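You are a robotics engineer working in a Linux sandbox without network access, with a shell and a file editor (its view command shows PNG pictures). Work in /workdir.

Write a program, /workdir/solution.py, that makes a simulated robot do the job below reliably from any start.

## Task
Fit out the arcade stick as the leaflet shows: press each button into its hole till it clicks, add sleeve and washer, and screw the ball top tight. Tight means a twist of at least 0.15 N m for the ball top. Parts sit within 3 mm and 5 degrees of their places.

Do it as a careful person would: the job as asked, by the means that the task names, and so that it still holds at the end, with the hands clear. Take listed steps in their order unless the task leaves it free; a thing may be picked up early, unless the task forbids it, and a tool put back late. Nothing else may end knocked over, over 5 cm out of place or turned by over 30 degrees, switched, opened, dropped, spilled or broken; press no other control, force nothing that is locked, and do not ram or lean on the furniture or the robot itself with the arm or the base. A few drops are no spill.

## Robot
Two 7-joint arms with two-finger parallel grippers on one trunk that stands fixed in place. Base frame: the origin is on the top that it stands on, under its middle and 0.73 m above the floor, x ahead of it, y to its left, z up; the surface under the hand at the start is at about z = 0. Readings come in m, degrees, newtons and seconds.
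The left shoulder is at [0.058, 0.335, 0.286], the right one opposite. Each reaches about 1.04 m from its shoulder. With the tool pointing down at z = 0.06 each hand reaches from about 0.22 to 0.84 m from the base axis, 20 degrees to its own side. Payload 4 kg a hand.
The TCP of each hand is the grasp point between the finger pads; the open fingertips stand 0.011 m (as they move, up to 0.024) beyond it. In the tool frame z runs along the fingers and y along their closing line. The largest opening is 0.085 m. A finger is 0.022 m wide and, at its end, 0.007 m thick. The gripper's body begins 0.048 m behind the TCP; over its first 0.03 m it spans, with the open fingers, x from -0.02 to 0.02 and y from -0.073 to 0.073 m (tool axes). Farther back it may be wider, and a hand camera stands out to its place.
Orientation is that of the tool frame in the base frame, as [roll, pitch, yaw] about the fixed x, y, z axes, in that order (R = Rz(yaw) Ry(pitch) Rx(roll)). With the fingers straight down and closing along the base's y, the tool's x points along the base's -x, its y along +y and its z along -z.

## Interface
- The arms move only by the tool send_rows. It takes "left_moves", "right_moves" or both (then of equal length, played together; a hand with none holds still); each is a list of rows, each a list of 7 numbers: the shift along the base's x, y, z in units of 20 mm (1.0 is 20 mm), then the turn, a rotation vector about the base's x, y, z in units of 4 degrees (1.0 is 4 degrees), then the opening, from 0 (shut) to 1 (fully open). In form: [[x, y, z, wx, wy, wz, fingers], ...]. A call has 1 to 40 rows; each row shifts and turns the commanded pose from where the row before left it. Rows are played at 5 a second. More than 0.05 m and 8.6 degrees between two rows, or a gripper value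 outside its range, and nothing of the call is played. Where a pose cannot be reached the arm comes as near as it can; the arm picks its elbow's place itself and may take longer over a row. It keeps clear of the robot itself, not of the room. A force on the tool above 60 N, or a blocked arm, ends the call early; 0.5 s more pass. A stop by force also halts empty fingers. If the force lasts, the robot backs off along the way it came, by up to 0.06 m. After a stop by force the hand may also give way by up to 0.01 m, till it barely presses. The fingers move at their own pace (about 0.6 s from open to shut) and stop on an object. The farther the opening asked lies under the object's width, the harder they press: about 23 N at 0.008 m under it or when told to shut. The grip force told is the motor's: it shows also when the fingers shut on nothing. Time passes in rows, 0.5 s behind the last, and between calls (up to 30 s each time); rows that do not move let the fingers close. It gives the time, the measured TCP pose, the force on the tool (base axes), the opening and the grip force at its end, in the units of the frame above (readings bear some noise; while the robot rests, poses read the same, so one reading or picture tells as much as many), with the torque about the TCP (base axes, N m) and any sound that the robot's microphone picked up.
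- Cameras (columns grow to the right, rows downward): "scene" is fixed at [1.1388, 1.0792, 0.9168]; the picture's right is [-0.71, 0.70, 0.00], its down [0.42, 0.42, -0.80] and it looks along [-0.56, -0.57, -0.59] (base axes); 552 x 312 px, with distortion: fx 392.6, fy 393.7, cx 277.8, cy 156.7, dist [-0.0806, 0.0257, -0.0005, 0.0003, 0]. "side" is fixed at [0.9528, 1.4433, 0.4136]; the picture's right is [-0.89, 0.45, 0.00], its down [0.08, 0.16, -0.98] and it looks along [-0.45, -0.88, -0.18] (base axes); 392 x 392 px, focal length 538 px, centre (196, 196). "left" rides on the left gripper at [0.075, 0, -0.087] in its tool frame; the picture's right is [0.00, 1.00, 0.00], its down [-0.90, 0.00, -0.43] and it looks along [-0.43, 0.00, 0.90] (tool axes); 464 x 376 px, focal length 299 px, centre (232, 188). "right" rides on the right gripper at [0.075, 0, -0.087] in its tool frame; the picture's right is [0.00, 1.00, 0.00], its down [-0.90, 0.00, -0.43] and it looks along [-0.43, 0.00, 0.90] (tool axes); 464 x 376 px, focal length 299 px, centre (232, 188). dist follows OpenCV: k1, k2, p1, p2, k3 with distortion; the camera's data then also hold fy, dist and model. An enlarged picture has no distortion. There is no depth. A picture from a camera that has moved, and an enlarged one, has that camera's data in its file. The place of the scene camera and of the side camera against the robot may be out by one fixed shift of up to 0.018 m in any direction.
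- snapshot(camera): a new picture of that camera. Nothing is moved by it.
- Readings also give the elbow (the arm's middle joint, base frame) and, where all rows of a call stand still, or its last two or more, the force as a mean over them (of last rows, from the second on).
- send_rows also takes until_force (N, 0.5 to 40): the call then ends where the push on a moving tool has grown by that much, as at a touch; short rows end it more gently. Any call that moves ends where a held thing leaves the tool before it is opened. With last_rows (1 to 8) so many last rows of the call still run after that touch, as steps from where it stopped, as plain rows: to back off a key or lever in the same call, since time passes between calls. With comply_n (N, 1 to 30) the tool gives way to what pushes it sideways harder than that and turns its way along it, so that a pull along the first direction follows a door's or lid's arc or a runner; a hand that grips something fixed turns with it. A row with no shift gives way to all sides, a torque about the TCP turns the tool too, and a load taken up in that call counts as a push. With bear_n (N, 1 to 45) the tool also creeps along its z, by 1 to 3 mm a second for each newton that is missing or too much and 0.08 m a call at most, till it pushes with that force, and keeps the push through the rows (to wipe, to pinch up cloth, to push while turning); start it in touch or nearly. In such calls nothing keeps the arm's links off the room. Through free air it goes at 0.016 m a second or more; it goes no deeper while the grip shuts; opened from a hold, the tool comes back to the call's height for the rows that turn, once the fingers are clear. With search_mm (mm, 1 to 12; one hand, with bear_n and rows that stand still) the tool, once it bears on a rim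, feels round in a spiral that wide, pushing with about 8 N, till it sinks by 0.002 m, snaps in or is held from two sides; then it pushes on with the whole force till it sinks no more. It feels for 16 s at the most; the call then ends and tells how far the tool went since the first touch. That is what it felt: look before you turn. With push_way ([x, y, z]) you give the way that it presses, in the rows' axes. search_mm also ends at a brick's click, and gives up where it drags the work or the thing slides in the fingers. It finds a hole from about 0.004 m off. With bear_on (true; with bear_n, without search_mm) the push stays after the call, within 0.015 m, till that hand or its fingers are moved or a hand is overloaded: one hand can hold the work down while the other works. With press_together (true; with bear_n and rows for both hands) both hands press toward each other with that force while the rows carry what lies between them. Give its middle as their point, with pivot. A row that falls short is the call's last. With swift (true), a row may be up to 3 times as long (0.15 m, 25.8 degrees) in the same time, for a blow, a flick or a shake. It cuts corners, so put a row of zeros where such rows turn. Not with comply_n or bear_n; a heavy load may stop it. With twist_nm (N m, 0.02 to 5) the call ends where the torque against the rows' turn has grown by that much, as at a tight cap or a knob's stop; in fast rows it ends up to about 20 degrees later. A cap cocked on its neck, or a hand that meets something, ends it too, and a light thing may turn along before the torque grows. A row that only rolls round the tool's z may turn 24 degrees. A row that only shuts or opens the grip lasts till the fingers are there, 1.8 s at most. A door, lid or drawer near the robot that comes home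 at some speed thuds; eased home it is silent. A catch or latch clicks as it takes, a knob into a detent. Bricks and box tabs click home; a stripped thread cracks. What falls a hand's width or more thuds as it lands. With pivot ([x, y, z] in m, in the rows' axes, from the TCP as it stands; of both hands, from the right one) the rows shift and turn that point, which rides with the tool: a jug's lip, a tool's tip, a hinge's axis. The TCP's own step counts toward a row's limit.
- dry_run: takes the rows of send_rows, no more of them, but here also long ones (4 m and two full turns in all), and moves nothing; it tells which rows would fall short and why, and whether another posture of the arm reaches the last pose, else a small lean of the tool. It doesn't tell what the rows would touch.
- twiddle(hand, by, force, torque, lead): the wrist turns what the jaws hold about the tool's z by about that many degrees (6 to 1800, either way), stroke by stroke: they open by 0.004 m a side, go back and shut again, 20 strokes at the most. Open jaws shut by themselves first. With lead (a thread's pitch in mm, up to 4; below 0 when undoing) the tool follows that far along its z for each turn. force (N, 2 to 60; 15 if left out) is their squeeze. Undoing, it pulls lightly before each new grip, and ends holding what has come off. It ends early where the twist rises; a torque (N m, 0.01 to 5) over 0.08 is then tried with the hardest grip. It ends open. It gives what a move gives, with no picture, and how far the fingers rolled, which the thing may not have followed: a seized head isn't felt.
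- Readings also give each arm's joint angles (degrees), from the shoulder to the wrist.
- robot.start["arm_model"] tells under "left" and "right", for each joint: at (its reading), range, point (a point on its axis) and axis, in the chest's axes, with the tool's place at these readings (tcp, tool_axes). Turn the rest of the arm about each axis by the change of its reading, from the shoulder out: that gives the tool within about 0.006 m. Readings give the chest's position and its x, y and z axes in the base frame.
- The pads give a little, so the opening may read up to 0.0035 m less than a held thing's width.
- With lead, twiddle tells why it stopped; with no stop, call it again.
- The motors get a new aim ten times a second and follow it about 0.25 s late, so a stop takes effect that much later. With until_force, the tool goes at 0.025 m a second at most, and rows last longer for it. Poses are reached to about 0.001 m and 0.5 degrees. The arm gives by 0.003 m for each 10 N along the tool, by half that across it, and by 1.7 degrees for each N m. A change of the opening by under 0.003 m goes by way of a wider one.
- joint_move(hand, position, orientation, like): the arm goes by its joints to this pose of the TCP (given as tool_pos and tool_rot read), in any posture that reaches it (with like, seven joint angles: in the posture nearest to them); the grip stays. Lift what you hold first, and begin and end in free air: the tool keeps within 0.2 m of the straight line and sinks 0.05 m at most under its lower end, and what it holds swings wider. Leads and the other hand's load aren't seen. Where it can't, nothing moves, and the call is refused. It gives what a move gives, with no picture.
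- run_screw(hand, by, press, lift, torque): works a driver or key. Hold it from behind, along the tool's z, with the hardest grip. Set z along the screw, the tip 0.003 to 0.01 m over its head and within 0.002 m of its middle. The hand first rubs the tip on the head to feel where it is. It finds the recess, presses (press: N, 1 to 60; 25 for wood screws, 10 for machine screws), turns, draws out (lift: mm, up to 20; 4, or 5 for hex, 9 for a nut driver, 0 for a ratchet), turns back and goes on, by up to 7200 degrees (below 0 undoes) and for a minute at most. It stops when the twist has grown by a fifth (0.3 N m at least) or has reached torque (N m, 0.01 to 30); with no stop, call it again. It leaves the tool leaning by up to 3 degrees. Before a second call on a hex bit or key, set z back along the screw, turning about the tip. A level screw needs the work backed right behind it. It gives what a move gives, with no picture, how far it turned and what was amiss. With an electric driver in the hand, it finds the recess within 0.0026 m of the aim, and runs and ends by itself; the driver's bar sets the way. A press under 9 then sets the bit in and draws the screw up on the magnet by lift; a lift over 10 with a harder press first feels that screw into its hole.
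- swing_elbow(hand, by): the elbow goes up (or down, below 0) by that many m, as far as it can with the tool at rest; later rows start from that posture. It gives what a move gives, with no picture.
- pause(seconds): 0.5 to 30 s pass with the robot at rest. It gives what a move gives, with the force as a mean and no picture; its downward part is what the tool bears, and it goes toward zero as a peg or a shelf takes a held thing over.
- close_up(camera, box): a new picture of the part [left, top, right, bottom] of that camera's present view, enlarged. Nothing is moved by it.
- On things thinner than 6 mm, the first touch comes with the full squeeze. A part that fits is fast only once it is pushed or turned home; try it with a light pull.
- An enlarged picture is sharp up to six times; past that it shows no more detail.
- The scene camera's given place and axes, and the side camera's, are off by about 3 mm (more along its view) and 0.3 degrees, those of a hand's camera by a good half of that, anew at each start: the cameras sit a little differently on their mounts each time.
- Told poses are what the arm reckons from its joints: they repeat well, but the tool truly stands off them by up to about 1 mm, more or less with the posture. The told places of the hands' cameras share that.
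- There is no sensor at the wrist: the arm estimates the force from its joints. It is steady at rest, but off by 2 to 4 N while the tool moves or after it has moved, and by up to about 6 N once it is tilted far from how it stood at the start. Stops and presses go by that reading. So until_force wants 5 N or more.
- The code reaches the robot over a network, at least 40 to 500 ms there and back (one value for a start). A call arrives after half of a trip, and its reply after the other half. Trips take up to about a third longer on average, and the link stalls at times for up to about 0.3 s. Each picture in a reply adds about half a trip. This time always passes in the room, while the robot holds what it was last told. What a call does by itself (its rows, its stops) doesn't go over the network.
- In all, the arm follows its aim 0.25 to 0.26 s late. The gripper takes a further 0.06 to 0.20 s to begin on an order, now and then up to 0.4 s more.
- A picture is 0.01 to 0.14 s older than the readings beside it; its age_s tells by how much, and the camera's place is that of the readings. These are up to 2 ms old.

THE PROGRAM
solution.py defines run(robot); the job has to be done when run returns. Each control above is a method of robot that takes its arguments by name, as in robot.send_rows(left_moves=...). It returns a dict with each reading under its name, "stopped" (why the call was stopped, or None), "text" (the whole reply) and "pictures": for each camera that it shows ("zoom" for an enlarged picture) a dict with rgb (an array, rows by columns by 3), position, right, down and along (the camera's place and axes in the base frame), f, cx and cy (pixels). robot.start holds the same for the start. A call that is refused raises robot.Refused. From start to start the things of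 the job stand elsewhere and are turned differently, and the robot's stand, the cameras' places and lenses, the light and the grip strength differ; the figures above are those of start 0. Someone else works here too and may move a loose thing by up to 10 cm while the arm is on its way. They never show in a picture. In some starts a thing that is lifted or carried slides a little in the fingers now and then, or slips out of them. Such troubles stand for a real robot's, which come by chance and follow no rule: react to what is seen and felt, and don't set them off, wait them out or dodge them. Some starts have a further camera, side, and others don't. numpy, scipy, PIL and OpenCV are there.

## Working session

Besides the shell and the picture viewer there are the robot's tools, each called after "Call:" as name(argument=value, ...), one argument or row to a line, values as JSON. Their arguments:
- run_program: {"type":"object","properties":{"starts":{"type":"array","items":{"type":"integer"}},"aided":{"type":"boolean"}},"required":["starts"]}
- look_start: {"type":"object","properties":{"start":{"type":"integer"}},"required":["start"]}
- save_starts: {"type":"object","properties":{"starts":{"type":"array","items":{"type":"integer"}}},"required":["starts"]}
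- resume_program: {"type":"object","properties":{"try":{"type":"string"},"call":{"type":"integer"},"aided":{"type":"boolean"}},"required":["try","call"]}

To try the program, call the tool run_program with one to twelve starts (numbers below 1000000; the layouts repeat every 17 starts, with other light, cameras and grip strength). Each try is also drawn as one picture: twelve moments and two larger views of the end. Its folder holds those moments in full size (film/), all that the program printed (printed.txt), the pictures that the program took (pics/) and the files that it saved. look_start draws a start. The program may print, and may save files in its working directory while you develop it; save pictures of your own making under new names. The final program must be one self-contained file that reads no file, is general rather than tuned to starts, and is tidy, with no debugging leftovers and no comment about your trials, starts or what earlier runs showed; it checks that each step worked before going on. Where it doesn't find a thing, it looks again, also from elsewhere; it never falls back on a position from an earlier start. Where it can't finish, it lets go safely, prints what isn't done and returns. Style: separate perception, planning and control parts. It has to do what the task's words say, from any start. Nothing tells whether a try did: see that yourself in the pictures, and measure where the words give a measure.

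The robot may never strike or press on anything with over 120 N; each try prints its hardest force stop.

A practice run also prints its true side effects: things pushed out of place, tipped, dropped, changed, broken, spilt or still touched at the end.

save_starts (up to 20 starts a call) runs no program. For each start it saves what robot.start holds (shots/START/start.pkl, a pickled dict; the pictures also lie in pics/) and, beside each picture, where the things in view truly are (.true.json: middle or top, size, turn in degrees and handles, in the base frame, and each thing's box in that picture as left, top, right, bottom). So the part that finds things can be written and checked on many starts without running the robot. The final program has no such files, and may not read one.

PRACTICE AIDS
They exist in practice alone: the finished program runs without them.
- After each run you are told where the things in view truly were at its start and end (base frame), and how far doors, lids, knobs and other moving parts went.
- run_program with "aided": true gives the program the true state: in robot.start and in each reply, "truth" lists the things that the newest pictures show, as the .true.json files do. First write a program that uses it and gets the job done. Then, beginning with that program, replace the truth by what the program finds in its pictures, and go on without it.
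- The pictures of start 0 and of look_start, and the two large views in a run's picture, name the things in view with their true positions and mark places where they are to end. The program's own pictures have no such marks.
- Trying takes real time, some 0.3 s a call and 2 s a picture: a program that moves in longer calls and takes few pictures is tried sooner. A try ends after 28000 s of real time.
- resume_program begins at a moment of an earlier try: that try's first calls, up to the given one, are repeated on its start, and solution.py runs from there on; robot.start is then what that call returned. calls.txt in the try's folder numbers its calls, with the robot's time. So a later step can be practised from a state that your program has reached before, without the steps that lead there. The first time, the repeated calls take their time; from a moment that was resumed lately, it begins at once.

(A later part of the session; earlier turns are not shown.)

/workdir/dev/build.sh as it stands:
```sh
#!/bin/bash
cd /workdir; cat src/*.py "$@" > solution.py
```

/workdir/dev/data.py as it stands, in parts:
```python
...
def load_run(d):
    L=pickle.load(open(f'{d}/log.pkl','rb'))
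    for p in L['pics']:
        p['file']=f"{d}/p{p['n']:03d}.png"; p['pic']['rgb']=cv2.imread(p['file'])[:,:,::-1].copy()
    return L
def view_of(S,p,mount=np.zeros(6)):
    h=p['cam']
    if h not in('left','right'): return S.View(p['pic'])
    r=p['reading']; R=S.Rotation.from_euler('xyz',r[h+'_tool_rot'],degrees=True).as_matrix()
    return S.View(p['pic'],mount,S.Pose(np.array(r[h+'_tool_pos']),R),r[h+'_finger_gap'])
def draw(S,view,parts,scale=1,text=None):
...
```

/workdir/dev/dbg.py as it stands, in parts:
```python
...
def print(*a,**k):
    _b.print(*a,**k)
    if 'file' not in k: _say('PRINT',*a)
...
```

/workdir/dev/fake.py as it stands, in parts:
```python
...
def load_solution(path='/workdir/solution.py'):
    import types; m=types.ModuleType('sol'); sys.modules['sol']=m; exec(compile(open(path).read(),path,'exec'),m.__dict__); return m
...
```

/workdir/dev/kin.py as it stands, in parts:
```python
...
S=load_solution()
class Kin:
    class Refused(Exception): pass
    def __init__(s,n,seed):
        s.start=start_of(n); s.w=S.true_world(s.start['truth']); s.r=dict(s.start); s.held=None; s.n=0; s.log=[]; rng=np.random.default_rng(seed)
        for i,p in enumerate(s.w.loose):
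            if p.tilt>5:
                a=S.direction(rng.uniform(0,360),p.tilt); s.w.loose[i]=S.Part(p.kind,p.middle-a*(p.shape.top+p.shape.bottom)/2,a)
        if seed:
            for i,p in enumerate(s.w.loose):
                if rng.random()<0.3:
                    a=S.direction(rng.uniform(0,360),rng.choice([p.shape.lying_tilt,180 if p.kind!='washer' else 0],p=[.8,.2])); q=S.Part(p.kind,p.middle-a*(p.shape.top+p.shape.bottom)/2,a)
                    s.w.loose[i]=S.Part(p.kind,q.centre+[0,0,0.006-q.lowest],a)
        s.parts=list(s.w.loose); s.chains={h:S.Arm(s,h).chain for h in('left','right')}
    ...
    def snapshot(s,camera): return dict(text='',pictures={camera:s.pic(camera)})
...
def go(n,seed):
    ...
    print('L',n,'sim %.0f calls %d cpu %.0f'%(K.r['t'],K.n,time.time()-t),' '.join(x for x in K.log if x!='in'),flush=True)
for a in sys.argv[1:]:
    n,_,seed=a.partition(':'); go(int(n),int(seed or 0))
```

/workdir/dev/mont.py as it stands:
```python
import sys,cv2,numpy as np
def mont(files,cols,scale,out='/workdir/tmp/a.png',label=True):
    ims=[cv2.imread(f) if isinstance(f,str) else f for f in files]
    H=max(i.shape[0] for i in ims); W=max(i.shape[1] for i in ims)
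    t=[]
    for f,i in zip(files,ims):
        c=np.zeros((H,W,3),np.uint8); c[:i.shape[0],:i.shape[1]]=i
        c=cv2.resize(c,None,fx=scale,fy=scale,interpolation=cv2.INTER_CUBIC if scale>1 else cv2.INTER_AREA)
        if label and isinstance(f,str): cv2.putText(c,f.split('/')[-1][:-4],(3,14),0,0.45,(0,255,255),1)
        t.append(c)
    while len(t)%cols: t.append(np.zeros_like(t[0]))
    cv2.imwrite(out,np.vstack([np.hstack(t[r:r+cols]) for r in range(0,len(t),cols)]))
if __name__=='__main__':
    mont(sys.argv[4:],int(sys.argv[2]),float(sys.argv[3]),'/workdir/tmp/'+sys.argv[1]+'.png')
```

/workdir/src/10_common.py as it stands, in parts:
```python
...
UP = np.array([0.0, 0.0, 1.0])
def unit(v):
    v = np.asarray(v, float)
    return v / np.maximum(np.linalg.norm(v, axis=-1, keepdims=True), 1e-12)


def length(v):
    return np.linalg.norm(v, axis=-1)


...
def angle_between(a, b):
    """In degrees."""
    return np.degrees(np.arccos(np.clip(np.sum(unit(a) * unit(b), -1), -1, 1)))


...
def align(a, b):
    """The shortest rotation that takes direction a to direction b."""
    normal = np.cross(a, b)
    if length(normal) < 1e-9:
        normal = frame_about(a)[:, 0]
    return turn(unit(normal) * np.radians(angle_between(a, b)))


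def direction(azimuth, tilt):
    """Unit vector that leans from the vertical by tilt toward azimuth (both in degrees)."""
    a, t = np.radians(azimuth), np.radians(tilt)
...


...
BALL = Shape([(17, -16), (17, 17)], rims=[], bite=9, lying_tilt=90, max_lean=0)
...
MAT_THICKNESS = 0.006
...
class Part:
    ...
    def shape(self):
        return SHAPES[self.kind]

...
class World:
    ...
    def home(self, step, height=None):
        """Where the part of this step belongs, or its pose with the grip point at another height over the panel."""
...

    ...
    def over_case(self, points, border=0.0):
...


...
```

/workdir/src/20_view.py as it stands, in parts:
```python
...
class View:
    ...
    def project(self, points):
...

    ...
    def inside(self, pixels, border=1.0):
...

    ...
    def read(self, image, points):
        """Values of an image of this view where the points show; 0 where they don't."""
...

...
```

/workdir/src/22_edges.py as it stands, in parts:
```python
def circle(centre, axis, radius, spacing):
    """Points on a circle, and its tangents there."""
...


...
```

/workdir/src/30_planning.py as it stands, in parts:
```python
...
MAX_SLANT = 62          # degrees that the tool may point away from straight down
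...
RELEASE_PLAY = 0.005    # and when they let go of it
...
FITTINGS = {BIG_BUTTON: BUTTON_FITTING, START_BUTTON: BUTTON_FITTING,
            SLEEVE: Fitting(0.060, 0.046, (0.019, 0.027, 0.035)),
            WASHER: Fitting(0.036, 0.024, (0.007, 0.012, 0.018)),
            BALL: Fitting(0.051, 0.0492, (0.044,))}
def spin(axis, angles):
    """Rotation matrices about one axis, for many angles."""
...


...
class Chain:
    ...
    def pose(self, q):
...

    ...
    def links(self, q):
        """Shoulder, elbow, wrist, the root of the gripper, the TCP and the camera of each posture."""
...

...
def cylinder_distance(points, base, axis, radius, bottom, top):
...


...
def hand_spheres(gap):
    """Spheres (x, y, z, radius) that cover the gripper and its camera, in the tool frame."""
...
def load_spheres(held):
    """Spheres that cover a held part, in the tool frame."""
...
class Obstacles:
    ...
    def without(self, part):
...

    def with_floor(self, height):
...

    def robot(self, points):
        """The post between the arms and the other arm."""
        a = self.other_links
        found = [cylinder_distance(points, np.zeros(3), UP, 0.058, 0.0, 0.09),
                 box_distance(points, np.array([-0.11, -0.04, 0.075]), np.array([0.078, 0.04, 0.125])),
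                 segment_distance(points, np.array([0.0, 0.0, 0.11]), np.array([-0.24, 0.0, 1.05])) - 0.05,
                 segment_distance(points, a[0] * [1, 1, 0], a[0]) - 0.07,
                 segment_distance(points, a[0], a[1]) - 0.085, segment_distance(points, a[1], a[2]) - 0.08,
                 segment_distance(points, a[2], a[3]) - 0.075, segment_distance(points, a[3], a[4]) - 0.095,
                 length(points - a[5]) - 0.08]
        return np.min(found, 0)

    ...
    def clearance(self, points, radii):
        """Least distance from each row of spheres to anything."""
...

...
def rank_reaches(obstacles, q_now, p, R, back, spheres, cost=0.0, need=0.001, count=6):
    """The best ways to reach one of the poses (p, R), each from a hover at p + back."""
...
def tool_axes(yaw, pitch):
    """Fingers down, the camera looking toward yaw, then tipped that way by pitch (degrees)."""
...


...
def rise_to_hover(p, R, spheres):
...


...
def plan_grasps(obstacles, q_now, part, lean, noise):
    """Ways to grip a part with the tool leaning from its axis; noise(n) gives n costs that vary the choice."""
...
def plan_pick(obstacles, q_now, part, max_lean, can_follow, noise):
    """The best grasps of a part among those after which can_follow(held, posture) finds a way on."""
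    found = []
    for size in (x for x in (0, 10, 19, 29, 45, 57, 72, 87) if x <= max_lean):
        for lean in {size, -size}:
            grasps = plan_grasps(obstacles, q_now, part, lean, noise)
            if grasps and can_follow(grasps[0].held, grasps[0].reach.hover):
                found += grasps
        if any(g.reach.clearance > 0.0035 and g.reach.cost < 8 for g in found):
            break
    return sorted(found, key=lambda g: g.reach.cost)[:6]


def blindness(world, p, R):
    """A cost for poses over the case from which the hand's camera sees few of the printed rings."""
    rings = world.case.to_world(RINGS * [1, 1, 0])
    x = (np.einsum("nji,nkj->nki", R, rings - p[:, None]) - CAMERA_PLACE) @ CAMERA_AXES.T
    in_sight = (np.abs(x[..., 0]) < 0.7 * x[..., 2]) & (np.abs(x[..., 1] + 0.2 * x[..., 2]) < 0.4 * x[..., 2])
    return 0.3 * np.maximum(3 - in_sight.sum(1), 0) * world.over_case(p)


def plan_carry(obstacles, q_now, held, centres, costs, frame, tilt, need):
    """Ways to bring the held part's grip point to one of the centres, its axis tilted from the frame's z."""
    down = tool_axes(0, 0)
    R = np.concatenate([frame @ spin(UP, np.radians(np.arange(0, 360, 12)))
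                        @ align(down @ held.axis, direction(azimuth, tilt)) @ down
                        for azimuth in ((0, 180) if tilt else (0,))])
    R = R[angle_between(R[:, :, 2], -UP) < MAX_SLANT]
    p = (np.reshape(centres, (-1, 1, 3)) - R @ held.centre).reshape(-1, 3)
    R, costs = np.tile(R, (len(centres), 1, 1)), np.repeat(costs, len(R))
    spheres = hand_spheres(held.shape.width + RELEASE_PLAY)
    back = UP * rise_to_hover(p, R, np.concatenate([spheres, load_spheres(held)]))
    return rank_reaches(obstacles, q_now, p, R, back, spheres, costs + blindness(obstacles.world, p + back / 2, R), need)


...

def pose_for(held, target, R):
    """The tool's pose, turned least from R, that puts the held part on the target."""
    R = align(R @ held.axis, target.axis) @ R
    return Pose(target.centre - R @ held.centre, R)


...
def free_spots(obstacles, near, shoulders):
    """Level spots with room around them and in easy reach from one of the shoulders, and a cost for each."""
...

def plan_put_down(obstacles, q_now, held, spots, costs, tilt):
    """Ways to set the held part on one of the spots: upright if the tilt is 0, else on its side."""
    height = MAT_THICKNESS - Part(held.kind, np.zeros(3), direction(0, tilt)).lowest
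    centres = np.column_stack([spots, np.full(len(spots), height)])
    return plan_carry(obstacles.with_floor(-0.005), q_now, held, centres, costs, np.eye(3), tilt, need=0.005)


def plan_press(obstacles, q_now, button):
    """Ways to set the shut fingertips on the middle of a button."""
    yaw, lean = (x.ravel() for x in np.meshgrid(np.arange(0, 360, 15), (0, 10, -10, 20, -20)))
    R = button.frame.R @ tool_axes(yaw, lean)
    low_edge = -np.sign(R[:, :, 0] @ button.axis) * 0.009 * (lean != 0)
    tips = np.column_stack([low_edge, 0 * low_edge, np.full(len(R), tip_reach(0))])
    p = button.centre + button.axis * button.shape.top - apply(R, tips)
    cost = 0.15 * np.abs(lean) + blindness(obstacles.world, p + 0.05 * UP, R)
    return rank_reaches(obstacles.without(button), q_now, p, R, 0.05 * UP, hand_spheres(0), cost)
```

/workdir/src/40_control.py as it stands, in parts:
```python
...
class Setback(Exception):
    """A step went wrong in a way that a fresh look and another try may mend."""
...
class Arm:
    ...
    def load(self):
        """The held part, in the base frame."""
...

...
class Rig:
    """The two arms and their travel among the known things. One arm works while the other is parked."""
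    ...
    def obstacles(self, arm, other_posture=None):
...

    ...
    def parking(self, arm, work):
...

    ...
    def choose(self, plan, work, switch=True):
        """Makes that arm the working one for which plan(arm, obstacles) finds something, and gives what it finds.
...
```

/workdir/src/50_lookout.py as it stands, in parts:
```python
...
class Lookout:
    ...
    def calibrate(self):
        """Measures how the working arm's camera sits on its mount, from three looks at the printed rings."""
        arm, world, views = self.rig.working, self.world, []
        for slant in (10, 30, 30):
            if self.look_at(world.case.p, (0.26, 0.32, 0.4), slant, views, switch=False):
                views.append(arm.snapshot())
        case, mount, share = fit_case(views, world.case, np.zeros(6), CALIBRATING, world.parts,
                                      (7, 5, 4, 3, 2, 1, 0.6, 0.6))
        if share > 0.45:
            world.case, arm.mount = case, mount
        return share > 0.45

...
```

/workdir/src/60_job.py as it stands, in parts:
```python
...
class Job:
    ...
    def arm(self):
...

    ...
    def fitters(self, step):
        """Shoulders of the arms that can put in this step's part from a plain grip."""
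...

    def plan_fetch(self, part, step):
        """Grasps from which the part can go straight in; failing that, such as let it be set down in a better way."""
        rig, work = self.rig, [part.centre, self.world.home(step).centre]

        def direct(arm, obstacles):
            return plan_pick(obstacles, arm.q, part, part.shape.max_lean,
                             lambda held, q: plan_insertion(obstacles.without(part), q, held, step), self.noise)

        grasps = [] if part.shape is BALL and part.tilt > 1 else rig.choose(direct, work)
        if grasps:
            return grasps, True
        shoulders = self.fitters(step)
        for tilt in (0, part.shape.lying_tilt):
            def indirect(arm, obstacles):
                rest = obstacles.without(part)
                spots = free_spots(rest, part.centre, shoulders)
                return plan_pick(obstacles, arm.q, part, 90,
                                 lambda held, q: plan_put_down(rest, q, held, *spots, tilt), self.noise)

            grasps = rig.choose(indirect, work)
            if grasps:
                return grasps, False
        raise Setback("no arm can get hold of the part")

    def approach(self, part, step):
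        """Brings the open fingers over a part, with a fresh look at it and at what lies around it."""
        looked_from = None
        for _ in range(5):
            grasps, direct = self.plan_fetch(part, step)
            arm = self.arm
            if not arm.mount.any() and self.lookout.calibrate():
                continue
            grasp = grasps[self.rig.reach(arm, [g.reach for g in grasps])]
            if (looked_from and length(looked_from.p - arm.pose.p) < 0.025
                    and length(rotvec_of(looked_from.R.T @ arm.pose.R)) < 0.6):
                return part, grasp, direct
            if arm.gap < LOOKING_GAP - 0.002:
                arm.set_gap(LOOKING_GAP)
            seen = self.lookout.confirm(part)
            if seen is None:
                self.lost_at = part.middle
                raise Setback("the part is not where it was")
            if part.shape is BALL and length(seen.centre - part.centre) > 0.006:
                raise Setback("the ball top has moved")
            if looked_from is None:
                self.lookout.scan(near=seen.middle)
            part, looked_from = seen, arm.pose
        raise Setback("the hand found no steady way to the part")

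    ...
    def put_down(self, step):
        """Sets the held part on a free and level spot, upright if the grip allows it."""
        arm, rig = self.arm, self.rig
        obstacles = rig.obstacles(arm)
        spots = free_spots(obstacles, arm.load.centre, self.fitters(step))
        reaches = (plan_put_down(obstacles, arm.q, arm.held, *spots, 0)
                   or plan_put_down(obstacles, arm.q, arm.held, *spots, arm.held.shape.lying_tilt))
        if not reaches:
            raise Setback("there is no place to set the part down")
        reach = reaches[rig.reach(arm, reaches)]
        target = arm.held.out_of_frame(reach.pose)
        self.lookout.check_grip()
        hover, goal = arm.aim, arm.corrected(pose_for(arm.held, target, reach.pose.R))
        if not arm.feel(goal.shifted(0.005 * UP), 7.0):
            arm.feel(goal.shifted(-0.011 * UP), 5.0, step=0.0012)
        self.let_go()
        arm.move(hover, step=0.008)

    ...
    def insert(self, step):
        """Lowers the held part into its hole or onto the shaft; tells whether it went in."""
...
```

View /workdir/tmp/a.png

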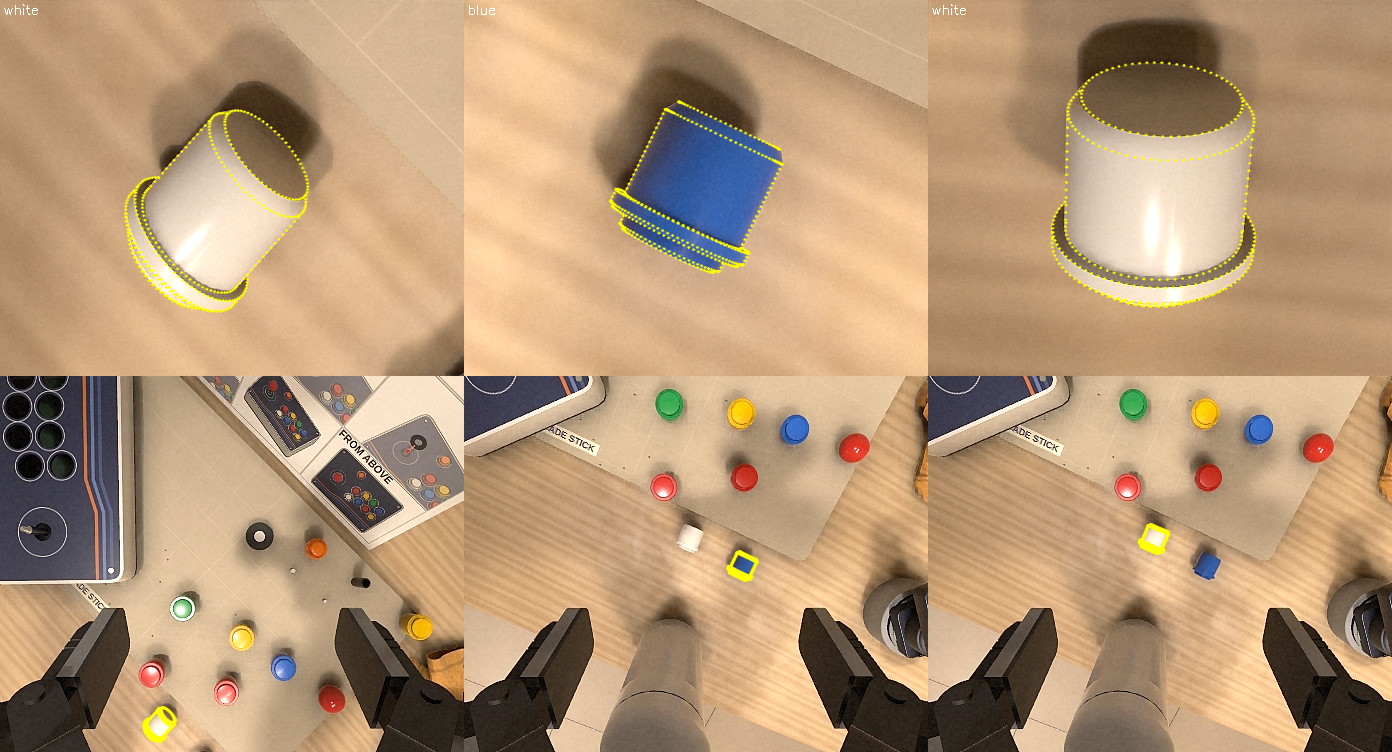

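```bash
cd /workdir && python3 - <<'E'
p='dev/kin.py'; s=open(p).read()
s=s.replace("a=S.direction(rng.uniform(0,360),p.tilt); s.w.loose[i]","a=S.direction(AZ.get((n,p.kind),rng.uniform(0,360)) if not seed else rng.uniform(0,360),p.tilt); s.w.loose[i]")
s=s.replace("class Kin:","AZ={(0,'green'):123,(1,'red'):180,(1,'sleeve'):0,(5,'white'):137,(5,'blue'):135,(10,'red'):-4,(14,'start'):-132}\nclass Kin:")
s=s.replace("for a in sys.argv[1:]:\n    n,_,seed","for a in sys.argv[1:] if __name__=='__main__' else ():\n    n,_,seed")
open(p,'w').write(s)
E
cat > tmp/g1.py <<'E'
import sys; sys.path.insert(0,'/workdir/dev')
from kin import *
for n,kind in((5,'blue'),(5,'white'),(14,'start')):
    K=Kin(n,0); w=K.w; rig=S.Rig(K,w); part=[p for p in w.loose if p.kind==kind and p.tilt>45][0]; print(n,kind,part.centre,part.axis)
    for arm,other in((rig.working,rig.idle),(rig.idle,rig.working)):
        park=rig.parking(other,[part.centre,w.case.p])[0]
        print(' ',arm.name,'other parks',other.chain.links(park[None])[0][1:5].round(2).tolist())
        for name,post in(('park',park),('straight',np.zeros(7))):
            ob=rig.obstacles(arm,post)
            print('    ',name,[(l,len(S.plan_grasps(ob,arm.q,part,l,lambda n:np.zeros(n)))) for l in(29,-29,45,-45,57,-57,72,-72,87,-87,100,-100,115,-115,130,-130)])
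E
export OMP_NUM_THREADS=1 OPENBLAS_NUM_THREADS=1; python3 tmp/g1.py
```

```text
5 blue [0.1371 0.1979 0.0169] [-0.7044  0.7044  0.0872]
  left other parks [[-0.03, -0.3, 0.7], [0.23, -0.34, 0.52], [0.32, -0.34, 0.34], [0.37, -0.34, 0.24]]
     park [(29, 0), (-29, 0), (45, 0), (-45, 0), (57, 0), (-57, 0), (72, 0), (-72, 0), (87, 0), (-87, 0), (100, 6), (-100, 6), (115, 6), (-115, 6), (130, 6), (-130, 6)]
     straight [(29, 0), (-29, 0), (45, 0), (-45, 0), (57, 0), (-57, 0), (72, 0), (-72, 0), (87, 0), (-87, 0), (100, 6), (-100, 6), (115, 6), (-115, 6), (130, 6), (-130, 6)]
  right other parks [[-0.09, 0.45, 0.66], [0.18, 0.61, 0.62], [0.24, 0.54, 0.44], [0.27, 0.51, 0.34]]
     park [(29, 0), (-29, 0), (45, 0), (-45, 0), (57, 0), (-57, 0), (72, 2), (-72, 0), (87, 6), (-87, 2), (100, 6), (-100, 6), (115, 6), (-115, 6), (130, 6), (-130, 6)]
     straight [(29, 0), (-29, 0), (45, 0), (-45, 0), (57, 0), (-57, 0), (72, 2), (-72, 0), (87, 6), (-87, 2), (100, 6), (-100, 6), (115, 6), (-115, 6), (130, 6), (-130, 6)]
5 white [0.1969 0.2517 0.0169] [-0.7286  0.6794  0.0872]
  left other parks [[-0.03, -0.3, 0.7], [0.23, -0.34, 0.52], [0.32, -0.34, 0.34], [0.37, -0.34, 0.24]]
     park [(29, 0), (-29, 0), (45, 0), (-45, 0), (57, 0), (-57, 0), (72, 0), (-72, 0), (87, 0), (-87, 0), (100, 6), (-100, 6), (115, 6), (-115, 6), (130, 0), (-130, 6)]
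     straight [(29, 0), (-29, 0), (45, 0), (-45, 0), (57, 0), (-57, 0), (72, 0), (-72, 0), (87, 0), (-87, 0), (100, 6), (-100, 6), (115, 6), (-115, 6), (130, 0), (-130, 6)]
  right other parks [[-0.09, 0.45, 0.66], [0.18, 0.61, 0.62], [0.24, 0.54, 0.44], [0.27, 0.51, 0.34]]
     park [(29, 0), (-29, 0), (45, 0), (-45, 0), (57, 0), (-57, 0), (72, 0), (-72, 0), (87, 6), (-87, 1), (100, 6), (-100, 6), (115, 6), (-115, 6), (130, 0), (-130, 6)]
     straight [(29, 0), (-29, 0), (45, 0), (-45, 0), (57, 0), (-57, 0), (72, 0), (-72, 0), (87, 6), (-87, 1), (100, 6), (-100, 6), (115, 6), (-115, 6), (130, 0), (-130, 6)]
14 start [ 0.0825 -0.0003  0.0139] [-0.6666 -0.7403  0.0872]
  left other parks [[-0.08, -0.17, 0.65], [0.19, -0.29, 0.54], [0.27, -0.26, 0.36], [0.31, -0.24, 0.26]]
     park [(29, 0), (-29, 0), (45, 0), (-45, 0), (57, 0), (-57, 0), (72, 0), (-72, 0), (87, 0), (-87, 0), (100, 0), (-100, 0), (115, 0), (-115, 0), (130, 0), (-130, 0)]
     straight [(29, 0), (-29, 0), (45, 0), (-45, 0), (57, 0), (-57, 0), (72, 0), (-72, 0), (87, 0), (-87, 0), (100, 0), (-100, 0), (115, 0), (-115, 0), (130, 0), (-130, 0)]
  right other parks [[0.17, 0.31, 0.69], [0.33, 0.56, 0.57], [0.33, 0.56, 0.37], [0.33, 0.56, 0.26]]
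     park [(29, 0), (-29, 0), (45, 0), (-45, 0), (57, 0), (-57, 0), (72, 0), (-72, 0), (87, 0), (-87, 0), (100, 0), (-100, 0), (115, 0), (-115, 0), (130, 0), (-130, 0)]
     straight [(29, 0), (-29, 0), (45, 0), (-45, 0), (57, 0), (-57, 0), (72, 0), (-72, 0), (87, 0), (-87, 0), (100, 0), (-100, 0), (115, 0), (-115, 0), (130, 0), (-130, 0)]
```

```bash
cd /workdir && cat > tmp/l2.py <<'E'
import sys,json; sys.path.insert(0,'/workdir/dev')
from data import *
from fake import *
S=load_solution(); ims=[]
L=load_run('/workdir/runs/009_start31')
for p in L['pics']:
    v=view_of(S,p)
    if p['cam'] in('left','right') and v.inside(v.project(np.array([0.07,0,0.01])),10):
        im=draw(S,v,[],1,str(p['n']))
        for r,z in((0.058,0),(0.05,0),(0.05,0.085)):
            for u,w in v.project(S.circle(np.array([0,0,z]),S.UP,r,0.004)[0]): cv2.circle(im,(int(u),int(w)),1,(0,255,0) if r>0.055 else (255,0,255),-1)
        for z in(0.075,0.125):
            c=np.array([[-0.11,-.04,z],[.078,-.04,z],[.078,.04,z],[-.11,.04,z]]); cv2.polylines(im,[v.project(c).astype(np.int32)],True,(255,255,0),1)
        ims.append(im)
print(len(ims))
ims=[cv2.resize(i,(696,564)) for i in ims][:4]
ims+= [0*ims[0]]*(4-len(ims))
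cv2.imwrite('tmp/a.png',np.vstack([np.hstack(ims[:2]),np.hstack(ims[2:])]))
E
python3 tmp/l2.py
```

```text
4
```

View /workdir/tmp/a.png

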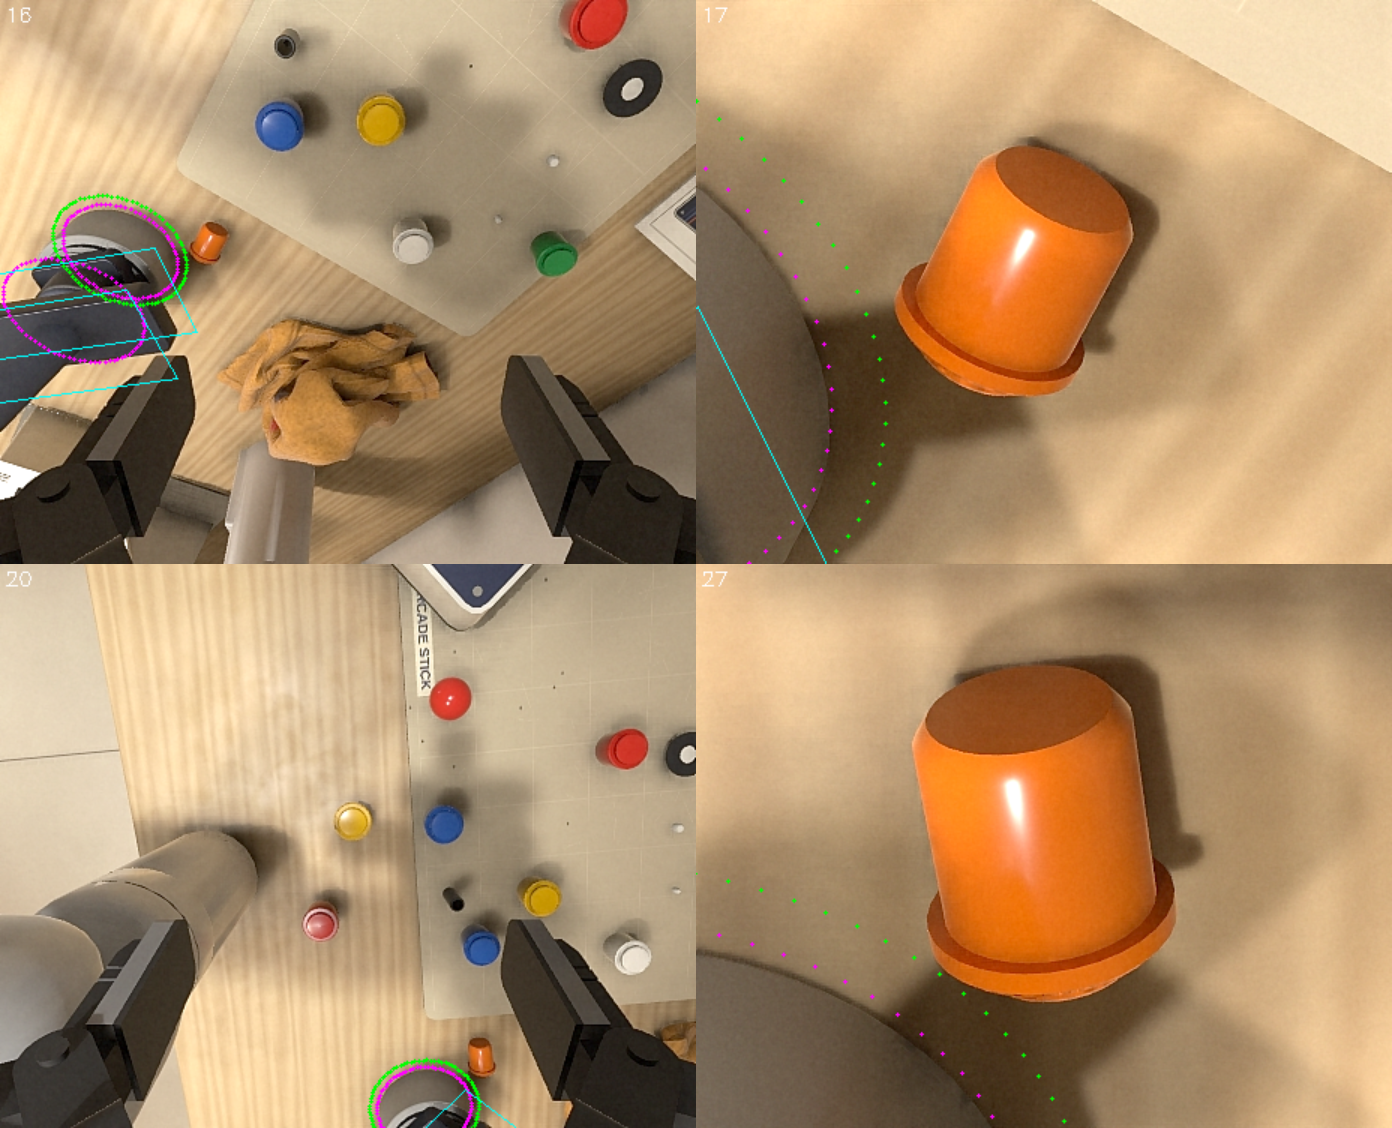

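```bash
cd /workdir && python3 - <<'E'
p='src/30_planning.py'; s=open(p).read()
s=s.replace("cylinder_distance(points, np.zeros(3), UP, 0.058, 0.0, 0.09)","cylinder_distance(points, np.zeros(3), UP, 0.051, 0.0, 0.09)")
s=s.replace("np.array([-0.11, -0.04, 0.075]), np.array([0.078, 0.04, 0.125])","np.array([-0.11, -0.036, 0.075]), np.array([0.074, 0.036, 0.125])")
s=s.replace("(0, 10, 19, 29, 45, 57, 72, 87) if","(0, 10, 19, 29, 45, 57, 72, 87, 102, 117, 132) if")
open(p,'w').write(s)
p='src/60_job.py'; s=open(p).read()
s=s.replace("plan_pick(obstacles, arm.q, part, 90,","plan_pick(obstacles, arm.q, part, 135 if tilt else 90,")
open(p,'w').write(s)
E
dev/build.sh dev/hooks.py; export OMP_NUM_THREADS=1 OPENBLAS_NUM_THREADS=1; sed -i "s/((5,'blue'),(5,'white'),(14,'start'))/((14,'start'),)/" tmp/g1.py; python3 tmp/g1.py;  timeout 120 python3 dev/kin.py 5 | uniq -c & timeout 120 python3 dev/kin.py 14 | uniq -c; wait
```

```text
14 start [ 0.0825 -0.0003  0.0139] [-0.6666 -0.7403  0.0872]
  left other parks [[-0.08, -0.17, 0.65], [0.19, -0.29, 0.54], [0.27, -0.26, 0.36], [0.31, -0.24, 0.26]]
     park [(29, 0), (-29, 0), (45, 0), (-45, 0), (57, 0), (-57, 0), (72, 0), (-72, 0), (87, 0), (-87, 0), (100, 0), (-100, 0), (115, 0), (-115, 0), (130, 0), (-130, 2)]
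     straight [(29, 0), (-29, 0), (45, 0), (-45, 0), (57, 0), (-57, 0), (72, 0), (-72, 0), (87, 0), (-87, 0), (100, 0), (-100, 0), (115, 0), (-115, 0), (130, 0), (-130, 2)]
  right other parks [[0.17, 0.31, 0.69], [0.33, 0.56, 0.57], [0.33, 0.56, 0.37], [0.33, 0.56, 0.26]]
     park [(29, 0), (-29, 0), (45, 0), (-45, 0), (57, 0), (-57, 0), (72, 0), (-72, 0), (87, 0), (-87, 0), (100, 0), (-100, 0), (115, 0), (-115, 0), (130, 0), (-130, 4)]
     straight [(29, 0), (-29, 0), (45, 0), (-45, 0), (57, 0), (-57, 0), (72, 0), (-72, 0), (87, 0), (-87, 0), (100, 0), (-100, 0), (115, 0), (-115, 0), (130, 0), (-130, 4)]
      1 The arcade stick is fitted out.
      1 L 14 sim 622 calls 332 cpu 36 l:start85/131 down86 l:start86/45 down0 l:start0/0 l:red0/0 l:yellow0/19 l:green0/0 l:blue0/10 l:white0/0 l:blue0/0 l:red0/29 l:yellow0/0 l:sleeve0/9 l:washer0/0 l:ball0/0
```

```bash
cd /workdir && cat > tmp/g2.py <<'E'
import sys; sys.path.insert(0,'/workdir/dev')
import kin
from kin import *
class L(list):
    def append(s,x): print(x,round(time.process_time()),flush=True); list.append(s,x)
o=Kin.__init__
def i(s,*a): o(s,*a); s.log=L()
Kin.__init__=i
f=S.plan_pick
def g(*a):
    t=time.time(); r=f(*a); print('  pick','L' if a[0].own.shoulder[1]>0 else 'R',a[2].kind,a[2].centre.round(3),round(a[2].tilt),a[3],len(r),round(time.time()-t,1),flush=True); return r
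S.plan_pick=g
n,_,seed=sys.argv[1].partition(':'); go(int(n),int(seed or 0))
E
export OMP_NUM_THREADS=1 OPENBLAS_NUM_THREADS=1; timeout 70 python3 tmp/g2.py 5 | tail -n +16 | head -60
```

```text
in 10
  pick L blue [0.285 0.081 0.032] 0 30 6 0.4
  pick L blue [0.285 0.081 0.032] 0 30 6 0.4
l:blue0/0 11
in 11
  pick L white [0.197 0.252 0.017] 85 30 0 0.0
  pick L white [0.197 0.252 0.017] 85 30 0 0.0
  pick R white [0.197 0.252 0.017] 85 30 0 0.0
  pick L white [0.197 0.252 0.017] 85 90 0 0.1
  pick L white [0.197 0.252 0.017] 85 90 0 0.1
  pick R white [0.197 0.252 0.017] 85 90 0 0.1
  pick L white [0.197 0.252 0.017] 85 135 6 1.2
  pick L white [0.197 0.252 0.017] 85 30 0 0.0
  pick L white [0.197 0.252 0.017] 85 30 0 0.0
  pick R white [0.197 0.252 0.017] 85 30 0 0.0
  pick L white [0.197 0.252 0.017] 85 90 0 0.1
  pick L white [0.197 0.252 0.017] 85 90 0 0.1
  pick R white [0.197 0.252 0.017] 85 90 0 0.1
  pick L white [0.197 0.252 0.017] 85 135 6 1.2
l:white85/101 18
down86 19
  pick L white [0.318 0.19  0.022] 86 30 0 0.0
  pick L white [0.318 0.19  0.022] 86 30 0 0.0
  pick R white [0.318 0.19  0.022] 86 30 0 0.0
  pick L white [0.318 0.19  0.022] 86 90 0 0.2
  pick L white [0.318 0.19  0.022] 86 90 0 0.2
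  pick R white [0.318 0.19  0.022] 86 90 4 0.8
  pick R white [0.318 0.19  0.022] 86 90 4 0.8
  pick R white [0.318 0.19  0.022] 86 30 0 0.0
  pick R white [0.318 0.19  0.022] 86 30 0 0.0
  pick L white [0.318 0.19  0.022] 86 30 0 0.0
  pick R white [0.318 0.19  0.022] 86 90 4 0.7
  pick R white [0.318 0.19  0.022] 86 30 0 0.0
  pick R white [0.318 0.19  0.022] 86 30 0 0.0
  pick L white [0.318 0.19  0.022] 86 30 0 0.0
  pick R white [0.318 0.19  0.022] 86 90 4 0.7
  pick R white [0.318 0.19  0.022] 86 30 0 0.0
  pick R white [0.318 0.19  0.022] 86 30 0 0.0
  pick L white [0.318 0.19  0.022] 86 30 0 0.0
  pick R white [0.318 0.19  0.022] 86 90 4 0.7
  pick R white [0.318 0.19  0.022] 86 30 0 0.0
  pick R white [0.318 0.19  0.022] 86 30 0 0.0
  pick L white [0.318 0.19  0.022] 86 30 0 0.0
  pick R white [0.318 0.19  0.022] 86 90 4 0.7
Step 6 (white): the hand found no steady way to the part; trying again.
  pick R white [0.318 0.19  0.022] 86 30 0 0.0
  pick R white [0.318 0.19  0.022] 86 30 0 0.0
```

```bash
cd /workdir && python3 - <<'E'
p='src/30_planning.py'; s=open(p).read()
a=s.index("def plan_carry"); b=s.index("def pose_for")
s=s[:a]+'''def plan_carry(obstacles, q_now, held, centres, costs, frame, tilt, need, drawback):
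    """Ways to bring the held part's grip point to one of the centres, its axis tilted from the frame's z.

    drawback(p, R) gives a further cost for each pose of the tool.
    """
    down = tool_axes(0, 0)
    R = np.concatenate([frame @ spin(UP, np.radians(np.arange(0, 360, 12)))
                        @ align(down @ held.axis, direction(azimuth, tilt)) @ down
                        for azimuth in ((0, 180) if tilt else (0,))])
    R = R[angle_between(R[:, :, 2], -UP) < MAX_SLANT]
    p = (np.reshape(centres, (-1, 1, 3)) - R @ held.centre).reshape(-1, 3)
    R, costs = np.tile(R, (len(centres), 1, 1)), np.repeat(costs, len(R))
    spheres = hand_spheres(held.shape.width + RELEASE_PLAY)
    back = UP * rise_to_hover(p, R, np.concatenate([spheres, load_spheres(held)]))
    return rank_reaches(obstacles, q_now, p, R, back, spheres, costs + drawback(p, R), need)


def plan_insertion(obstacles, q_now, held, step):
    if angle_between(held.axis, -UP) > held.shape.max_lean + 6:
        return []
    world, heights = obstacles.world, np.array(FITTINGS[held.shape].releases)
    return plan_carry(obstacles, q_now, held, [world.home(step, h).centre for h in heights],
                      250 * (heights - heights[0]), world.case.R, 0, 0.002,
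                      lambda p, R: blindness(world, p + 0.03 * UP, R))


'''+s[b:]
s=s.replace("return 0.3 * np.maximum(3 - in_sight.sum(1), 0) * world.over_case(p)","return 0.3 * np.maximum(3 - in_sight.sum(1), 0)")
a=s.index("def plan_put_down"); b=s.index("def plan_press")
s=s[:a]+'''def plan_put_down(obstacles, q_now, held, shoulders, tilt):
    """Ways to set the held part down, upright if the tilt is 0, else on its side, for an arm to take it again."""
    spots, costs = free_spots(obstacles, obstacles.own.pose(q_now).p, shoulders)
    height = MAT_THICKNESS - Part(held.kind, np.zeros(3), direction(0, tilt)).lowest

    def next_grasp(p, R):
        """A lying part is taken next with the hand leaning toward its head."""
        way = unit(0.8 * (R @ held.axis) + UP)
        hand = (p + R @ held.centre)[:, None] + np.array([0.08, 0.13, 0.2, 0.31])[:, None] * way[:, None]
        strain = np.min([np.abs(length(hand[:, -1, :2] - s[:2]) - 0.48) for s in shoulders], 0)
        cramped = np.maximum(-obstacles.clearance(hand, np.array([0.045, 0.07, 0.07, 0.07])), 0)
        return (tilt > 0) * (30 * np.maximum(strain - 0.12, 0) + 100 * cramped)

    return plan_carry(obstacles.with_floor(-0.005), q_now, held, np.column_stack([spots, np.full(len(spots), height)]),
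                      costs, np.eye(3), tilt, 0.005, next_grasp)


'''+s[b:]
open(p,'w').write(s)
p='src/60_job.py'; s=open(p).read()
s=s.replace('''                rest = obstacles.without(part)
                spots = free_spots(rest, part.centre, shoulders)
                return plan_pick(obstacles, arm.q, part, 135 if tilt else 90,
                                 lambda held, q: plan_put_down(rest, q, held, *spots, tilt), self.noise)
''','''                return plan_pick(obstacles, arm.q, part, 135 if tilt else 90,
                                 lambda held, q: plan_put_down(obstacles.without(part), q, held, shoulders, tilt),
                                 self.noise)
''')
s=s.replace('''        obstacles = rig.obstacles(arm)
        spots = free_spots(obstacles, arm.load.centre, self.fitters(step))
        reaches = (plan_put_down(obstacles, arm.q, arm.held, *spots, 0)
                   or plan_put_down(obstacles, arm.q, arm.held, *spots, arm.held.shape.lying_tilt))
''','''        obstacles, shoulders = rig.obstacles(arm), self.fitters(step)
        reaches = (plan_put_down(obstacles, arm.q, arm.held, shoulders, 0)
                   or plan_put_down(obstacles, arm.q, arm.held, shoulders, arm.held.shape.lying_tilt))
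''')
s=s.replace("if not arm.mount.any() and self.lookout.calibrate():","if looked_from is None and not arm.mount.any() and self.lookout.calibrate():")
open(p,'w').write(s)
p='src/50_lookout.py'; s=open(p).read()
s=s.replace('''                views.append(arm.snapshot())
        case, mount''','''                views.append(arm.snapshot())
        if len(views) < 2:
            return False
        case, mount''')
open(p,'w').write(s)
E
dev/build.sh dev/hooks.py; export OMP_NUM_THREADS=1 OPENBLAS_NUM_THREADS=1; for i in 5 14 4 6 7 3; do echo $i; done | xargs -P2 -I{} sh -c 'timeout 120 python3 -u dev/kin.py {} 2>&1 | uniq -c | cut -c1-330'
```

```text
      1 The arcade stick is fitted out.
      1 L 14 sim 614 calls 330 cpu 33 l:start85/131 down86 l:start86/44 down0 l:start0/0 l:red0/0 l:yellow0/18 l:green0/0 l:blue0/9 l:white0/0 l:blue0/0 l:red0/28 l:yellow0/0 l:sleeve0/9 l:washer0/0 l:ball0/0
      1 The arcade stick is fitted out.
      1 L 5 sim 682 calls 365 cpu 42 l:start0/0 l:red0/9 l:yellow0/0 l:green0/0 l:blue0/0 l:white85/101 down86 l:white86/45 down0 l:white0/0 l:blue85/102 down86 l:blue86/44 down0 l:blue0/0 l:red0/0 l:yellow0/0 l:sleeve0/0 l:washer0/0 l:ball0/0
      1 The arcade stick is fitted out.
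      1 L 4 sim 623 calls 331 cpu 34 l:start85/72 down86 l:start86/44 down0 l:start0/0 l:red0/0 l:yellow0/0 l:green18/0 l:blue0/0 l:white0/0 l:blue0/0 l:red0/0 l:yellow0/29 l:sleeve0/0 l:washer0/0 l:ball0/0
      1 The arcade stick is fitted out.
      1 L 6 sim 637 calls 337 cpu 34 l:start0/0 l:red0/0 l:yellow0/0 l:green0/0 l:blue0/0 l:white0/0 l:blue85/86 down86 l:blue86/44 down0 l:blue0/0 l:red0/0 l:yellow0/0 l:sleeve0/0 l:washer0/0 l:ball0/0
      1 The arcade stick is fitted out.
      1 L 7 sim 605 calls 330 cpu 35 l:start0/0 l:red0/0 l:yellow0/0 l:green0/0 l:blue0/18 l:white0/0 l:blue0/0 l:red0/0 l:yellow0/0 l:sleeve0/0 l:washer0/0 l:ball93/56 down90 l:ball90/44 down0 l:ball0/0
      1 The arcade stick is fitted out.
      1 L 3 sim 636 calls 326 cpu 44 l:start0/0 l:red0/19 l:yellow0/0 l:green0/19 l:blue0/0 l:white0/0 l:blue0/0 r:red85/44 down0 r:red0/10 r:yellow0/10 r:sleeve0/45 l:washer0/0 l:ball0/0
```

```bash
cd /workdir && python3 - <<'E'
p='src/60_job.py'; s=open(p).read()
a=s.index("    def plan_fetch"); b=s.index("    def approach")
s=s[:a]+'''    def plan_fetch(self, part, step):
        """Grasps of a part, and whether it can go straight in from them or has to be set down in a better way."""
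        rig, work, shoulders = self.rig, [part.centre, self.world.home(step).centre], self.fitters(step)

        def direct(arm, obstacles):
            if part.shape is BALL and part.tilt > 1:
                return []
            return plan_pick(obstacles, arm.q, part, part.shape.max_lean,
                             lambda held, q: plan_insertion(obstacles.without(part), q, held, step), self.noise)

        def by_way_of_table(tilt):
            return lambda arm, obstacles: plan_pick(
                obstacles, arm.q, part, 135 if tilt else 90,
                lambda held, q: plan_put_down(obstacles.without(part), q, held, shoulders, tilt), self.noise)

        may_stay = any(shoulder is self.arm.chain.shoulder for shoulder in shoulders)
        for switch in (False, True) if may_stay else (True,):
            for plan in (direct, by_way_of_table(0), by_way_of_table(part.shape.lying_tilt)):
                grasps = rig.choose(plan, work, switch)
                if grasps:
                    return grasps, plan is direct
        raise Setback("no arm can get hold of the part")

'''+s[b:]
open(p,'w').write(s)
E
dev/build.sh dev/hooks.py; export OMP_NUM_THREADS=1 OPENBLAS_NUM_THREADS=1; for i in 3 11; do echo $i; done | xargs -P2 -I{} sh -c 'timeout 120 python3 -u dev/kin.py {} 2>&1 | uniq -c | cut -c1-330'; dev/build.sh dev/hooks.py dev/dbg.py
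```

```text
      1 The arcade stick is fitted out.
      1 L 11 sim 556 calls 294 cpu 35 l:start0/9 l:red0/0 l:yellow0/0 l:green0/0 l:blue0/0 l:white0/0 l:blue0/0 l:red0/0 l:yellow0/9 l:sleeve0/9 l:washer0/10 l:ball0/0
      1 The arcade stick is fitted out.
      1 L 3 sim 611 calls 330 cpu 43 l:start0/0 l:red0/19 l:yellow0/0 l:green0/19 l:blue0/0 l:white0/0 l:blue0/0 l:red85/87 down86 l:red86/45 down0 l:red0/0 l:yellow0/0 l:sleeve0/0 l:washer0/0 l:ball0/0
```

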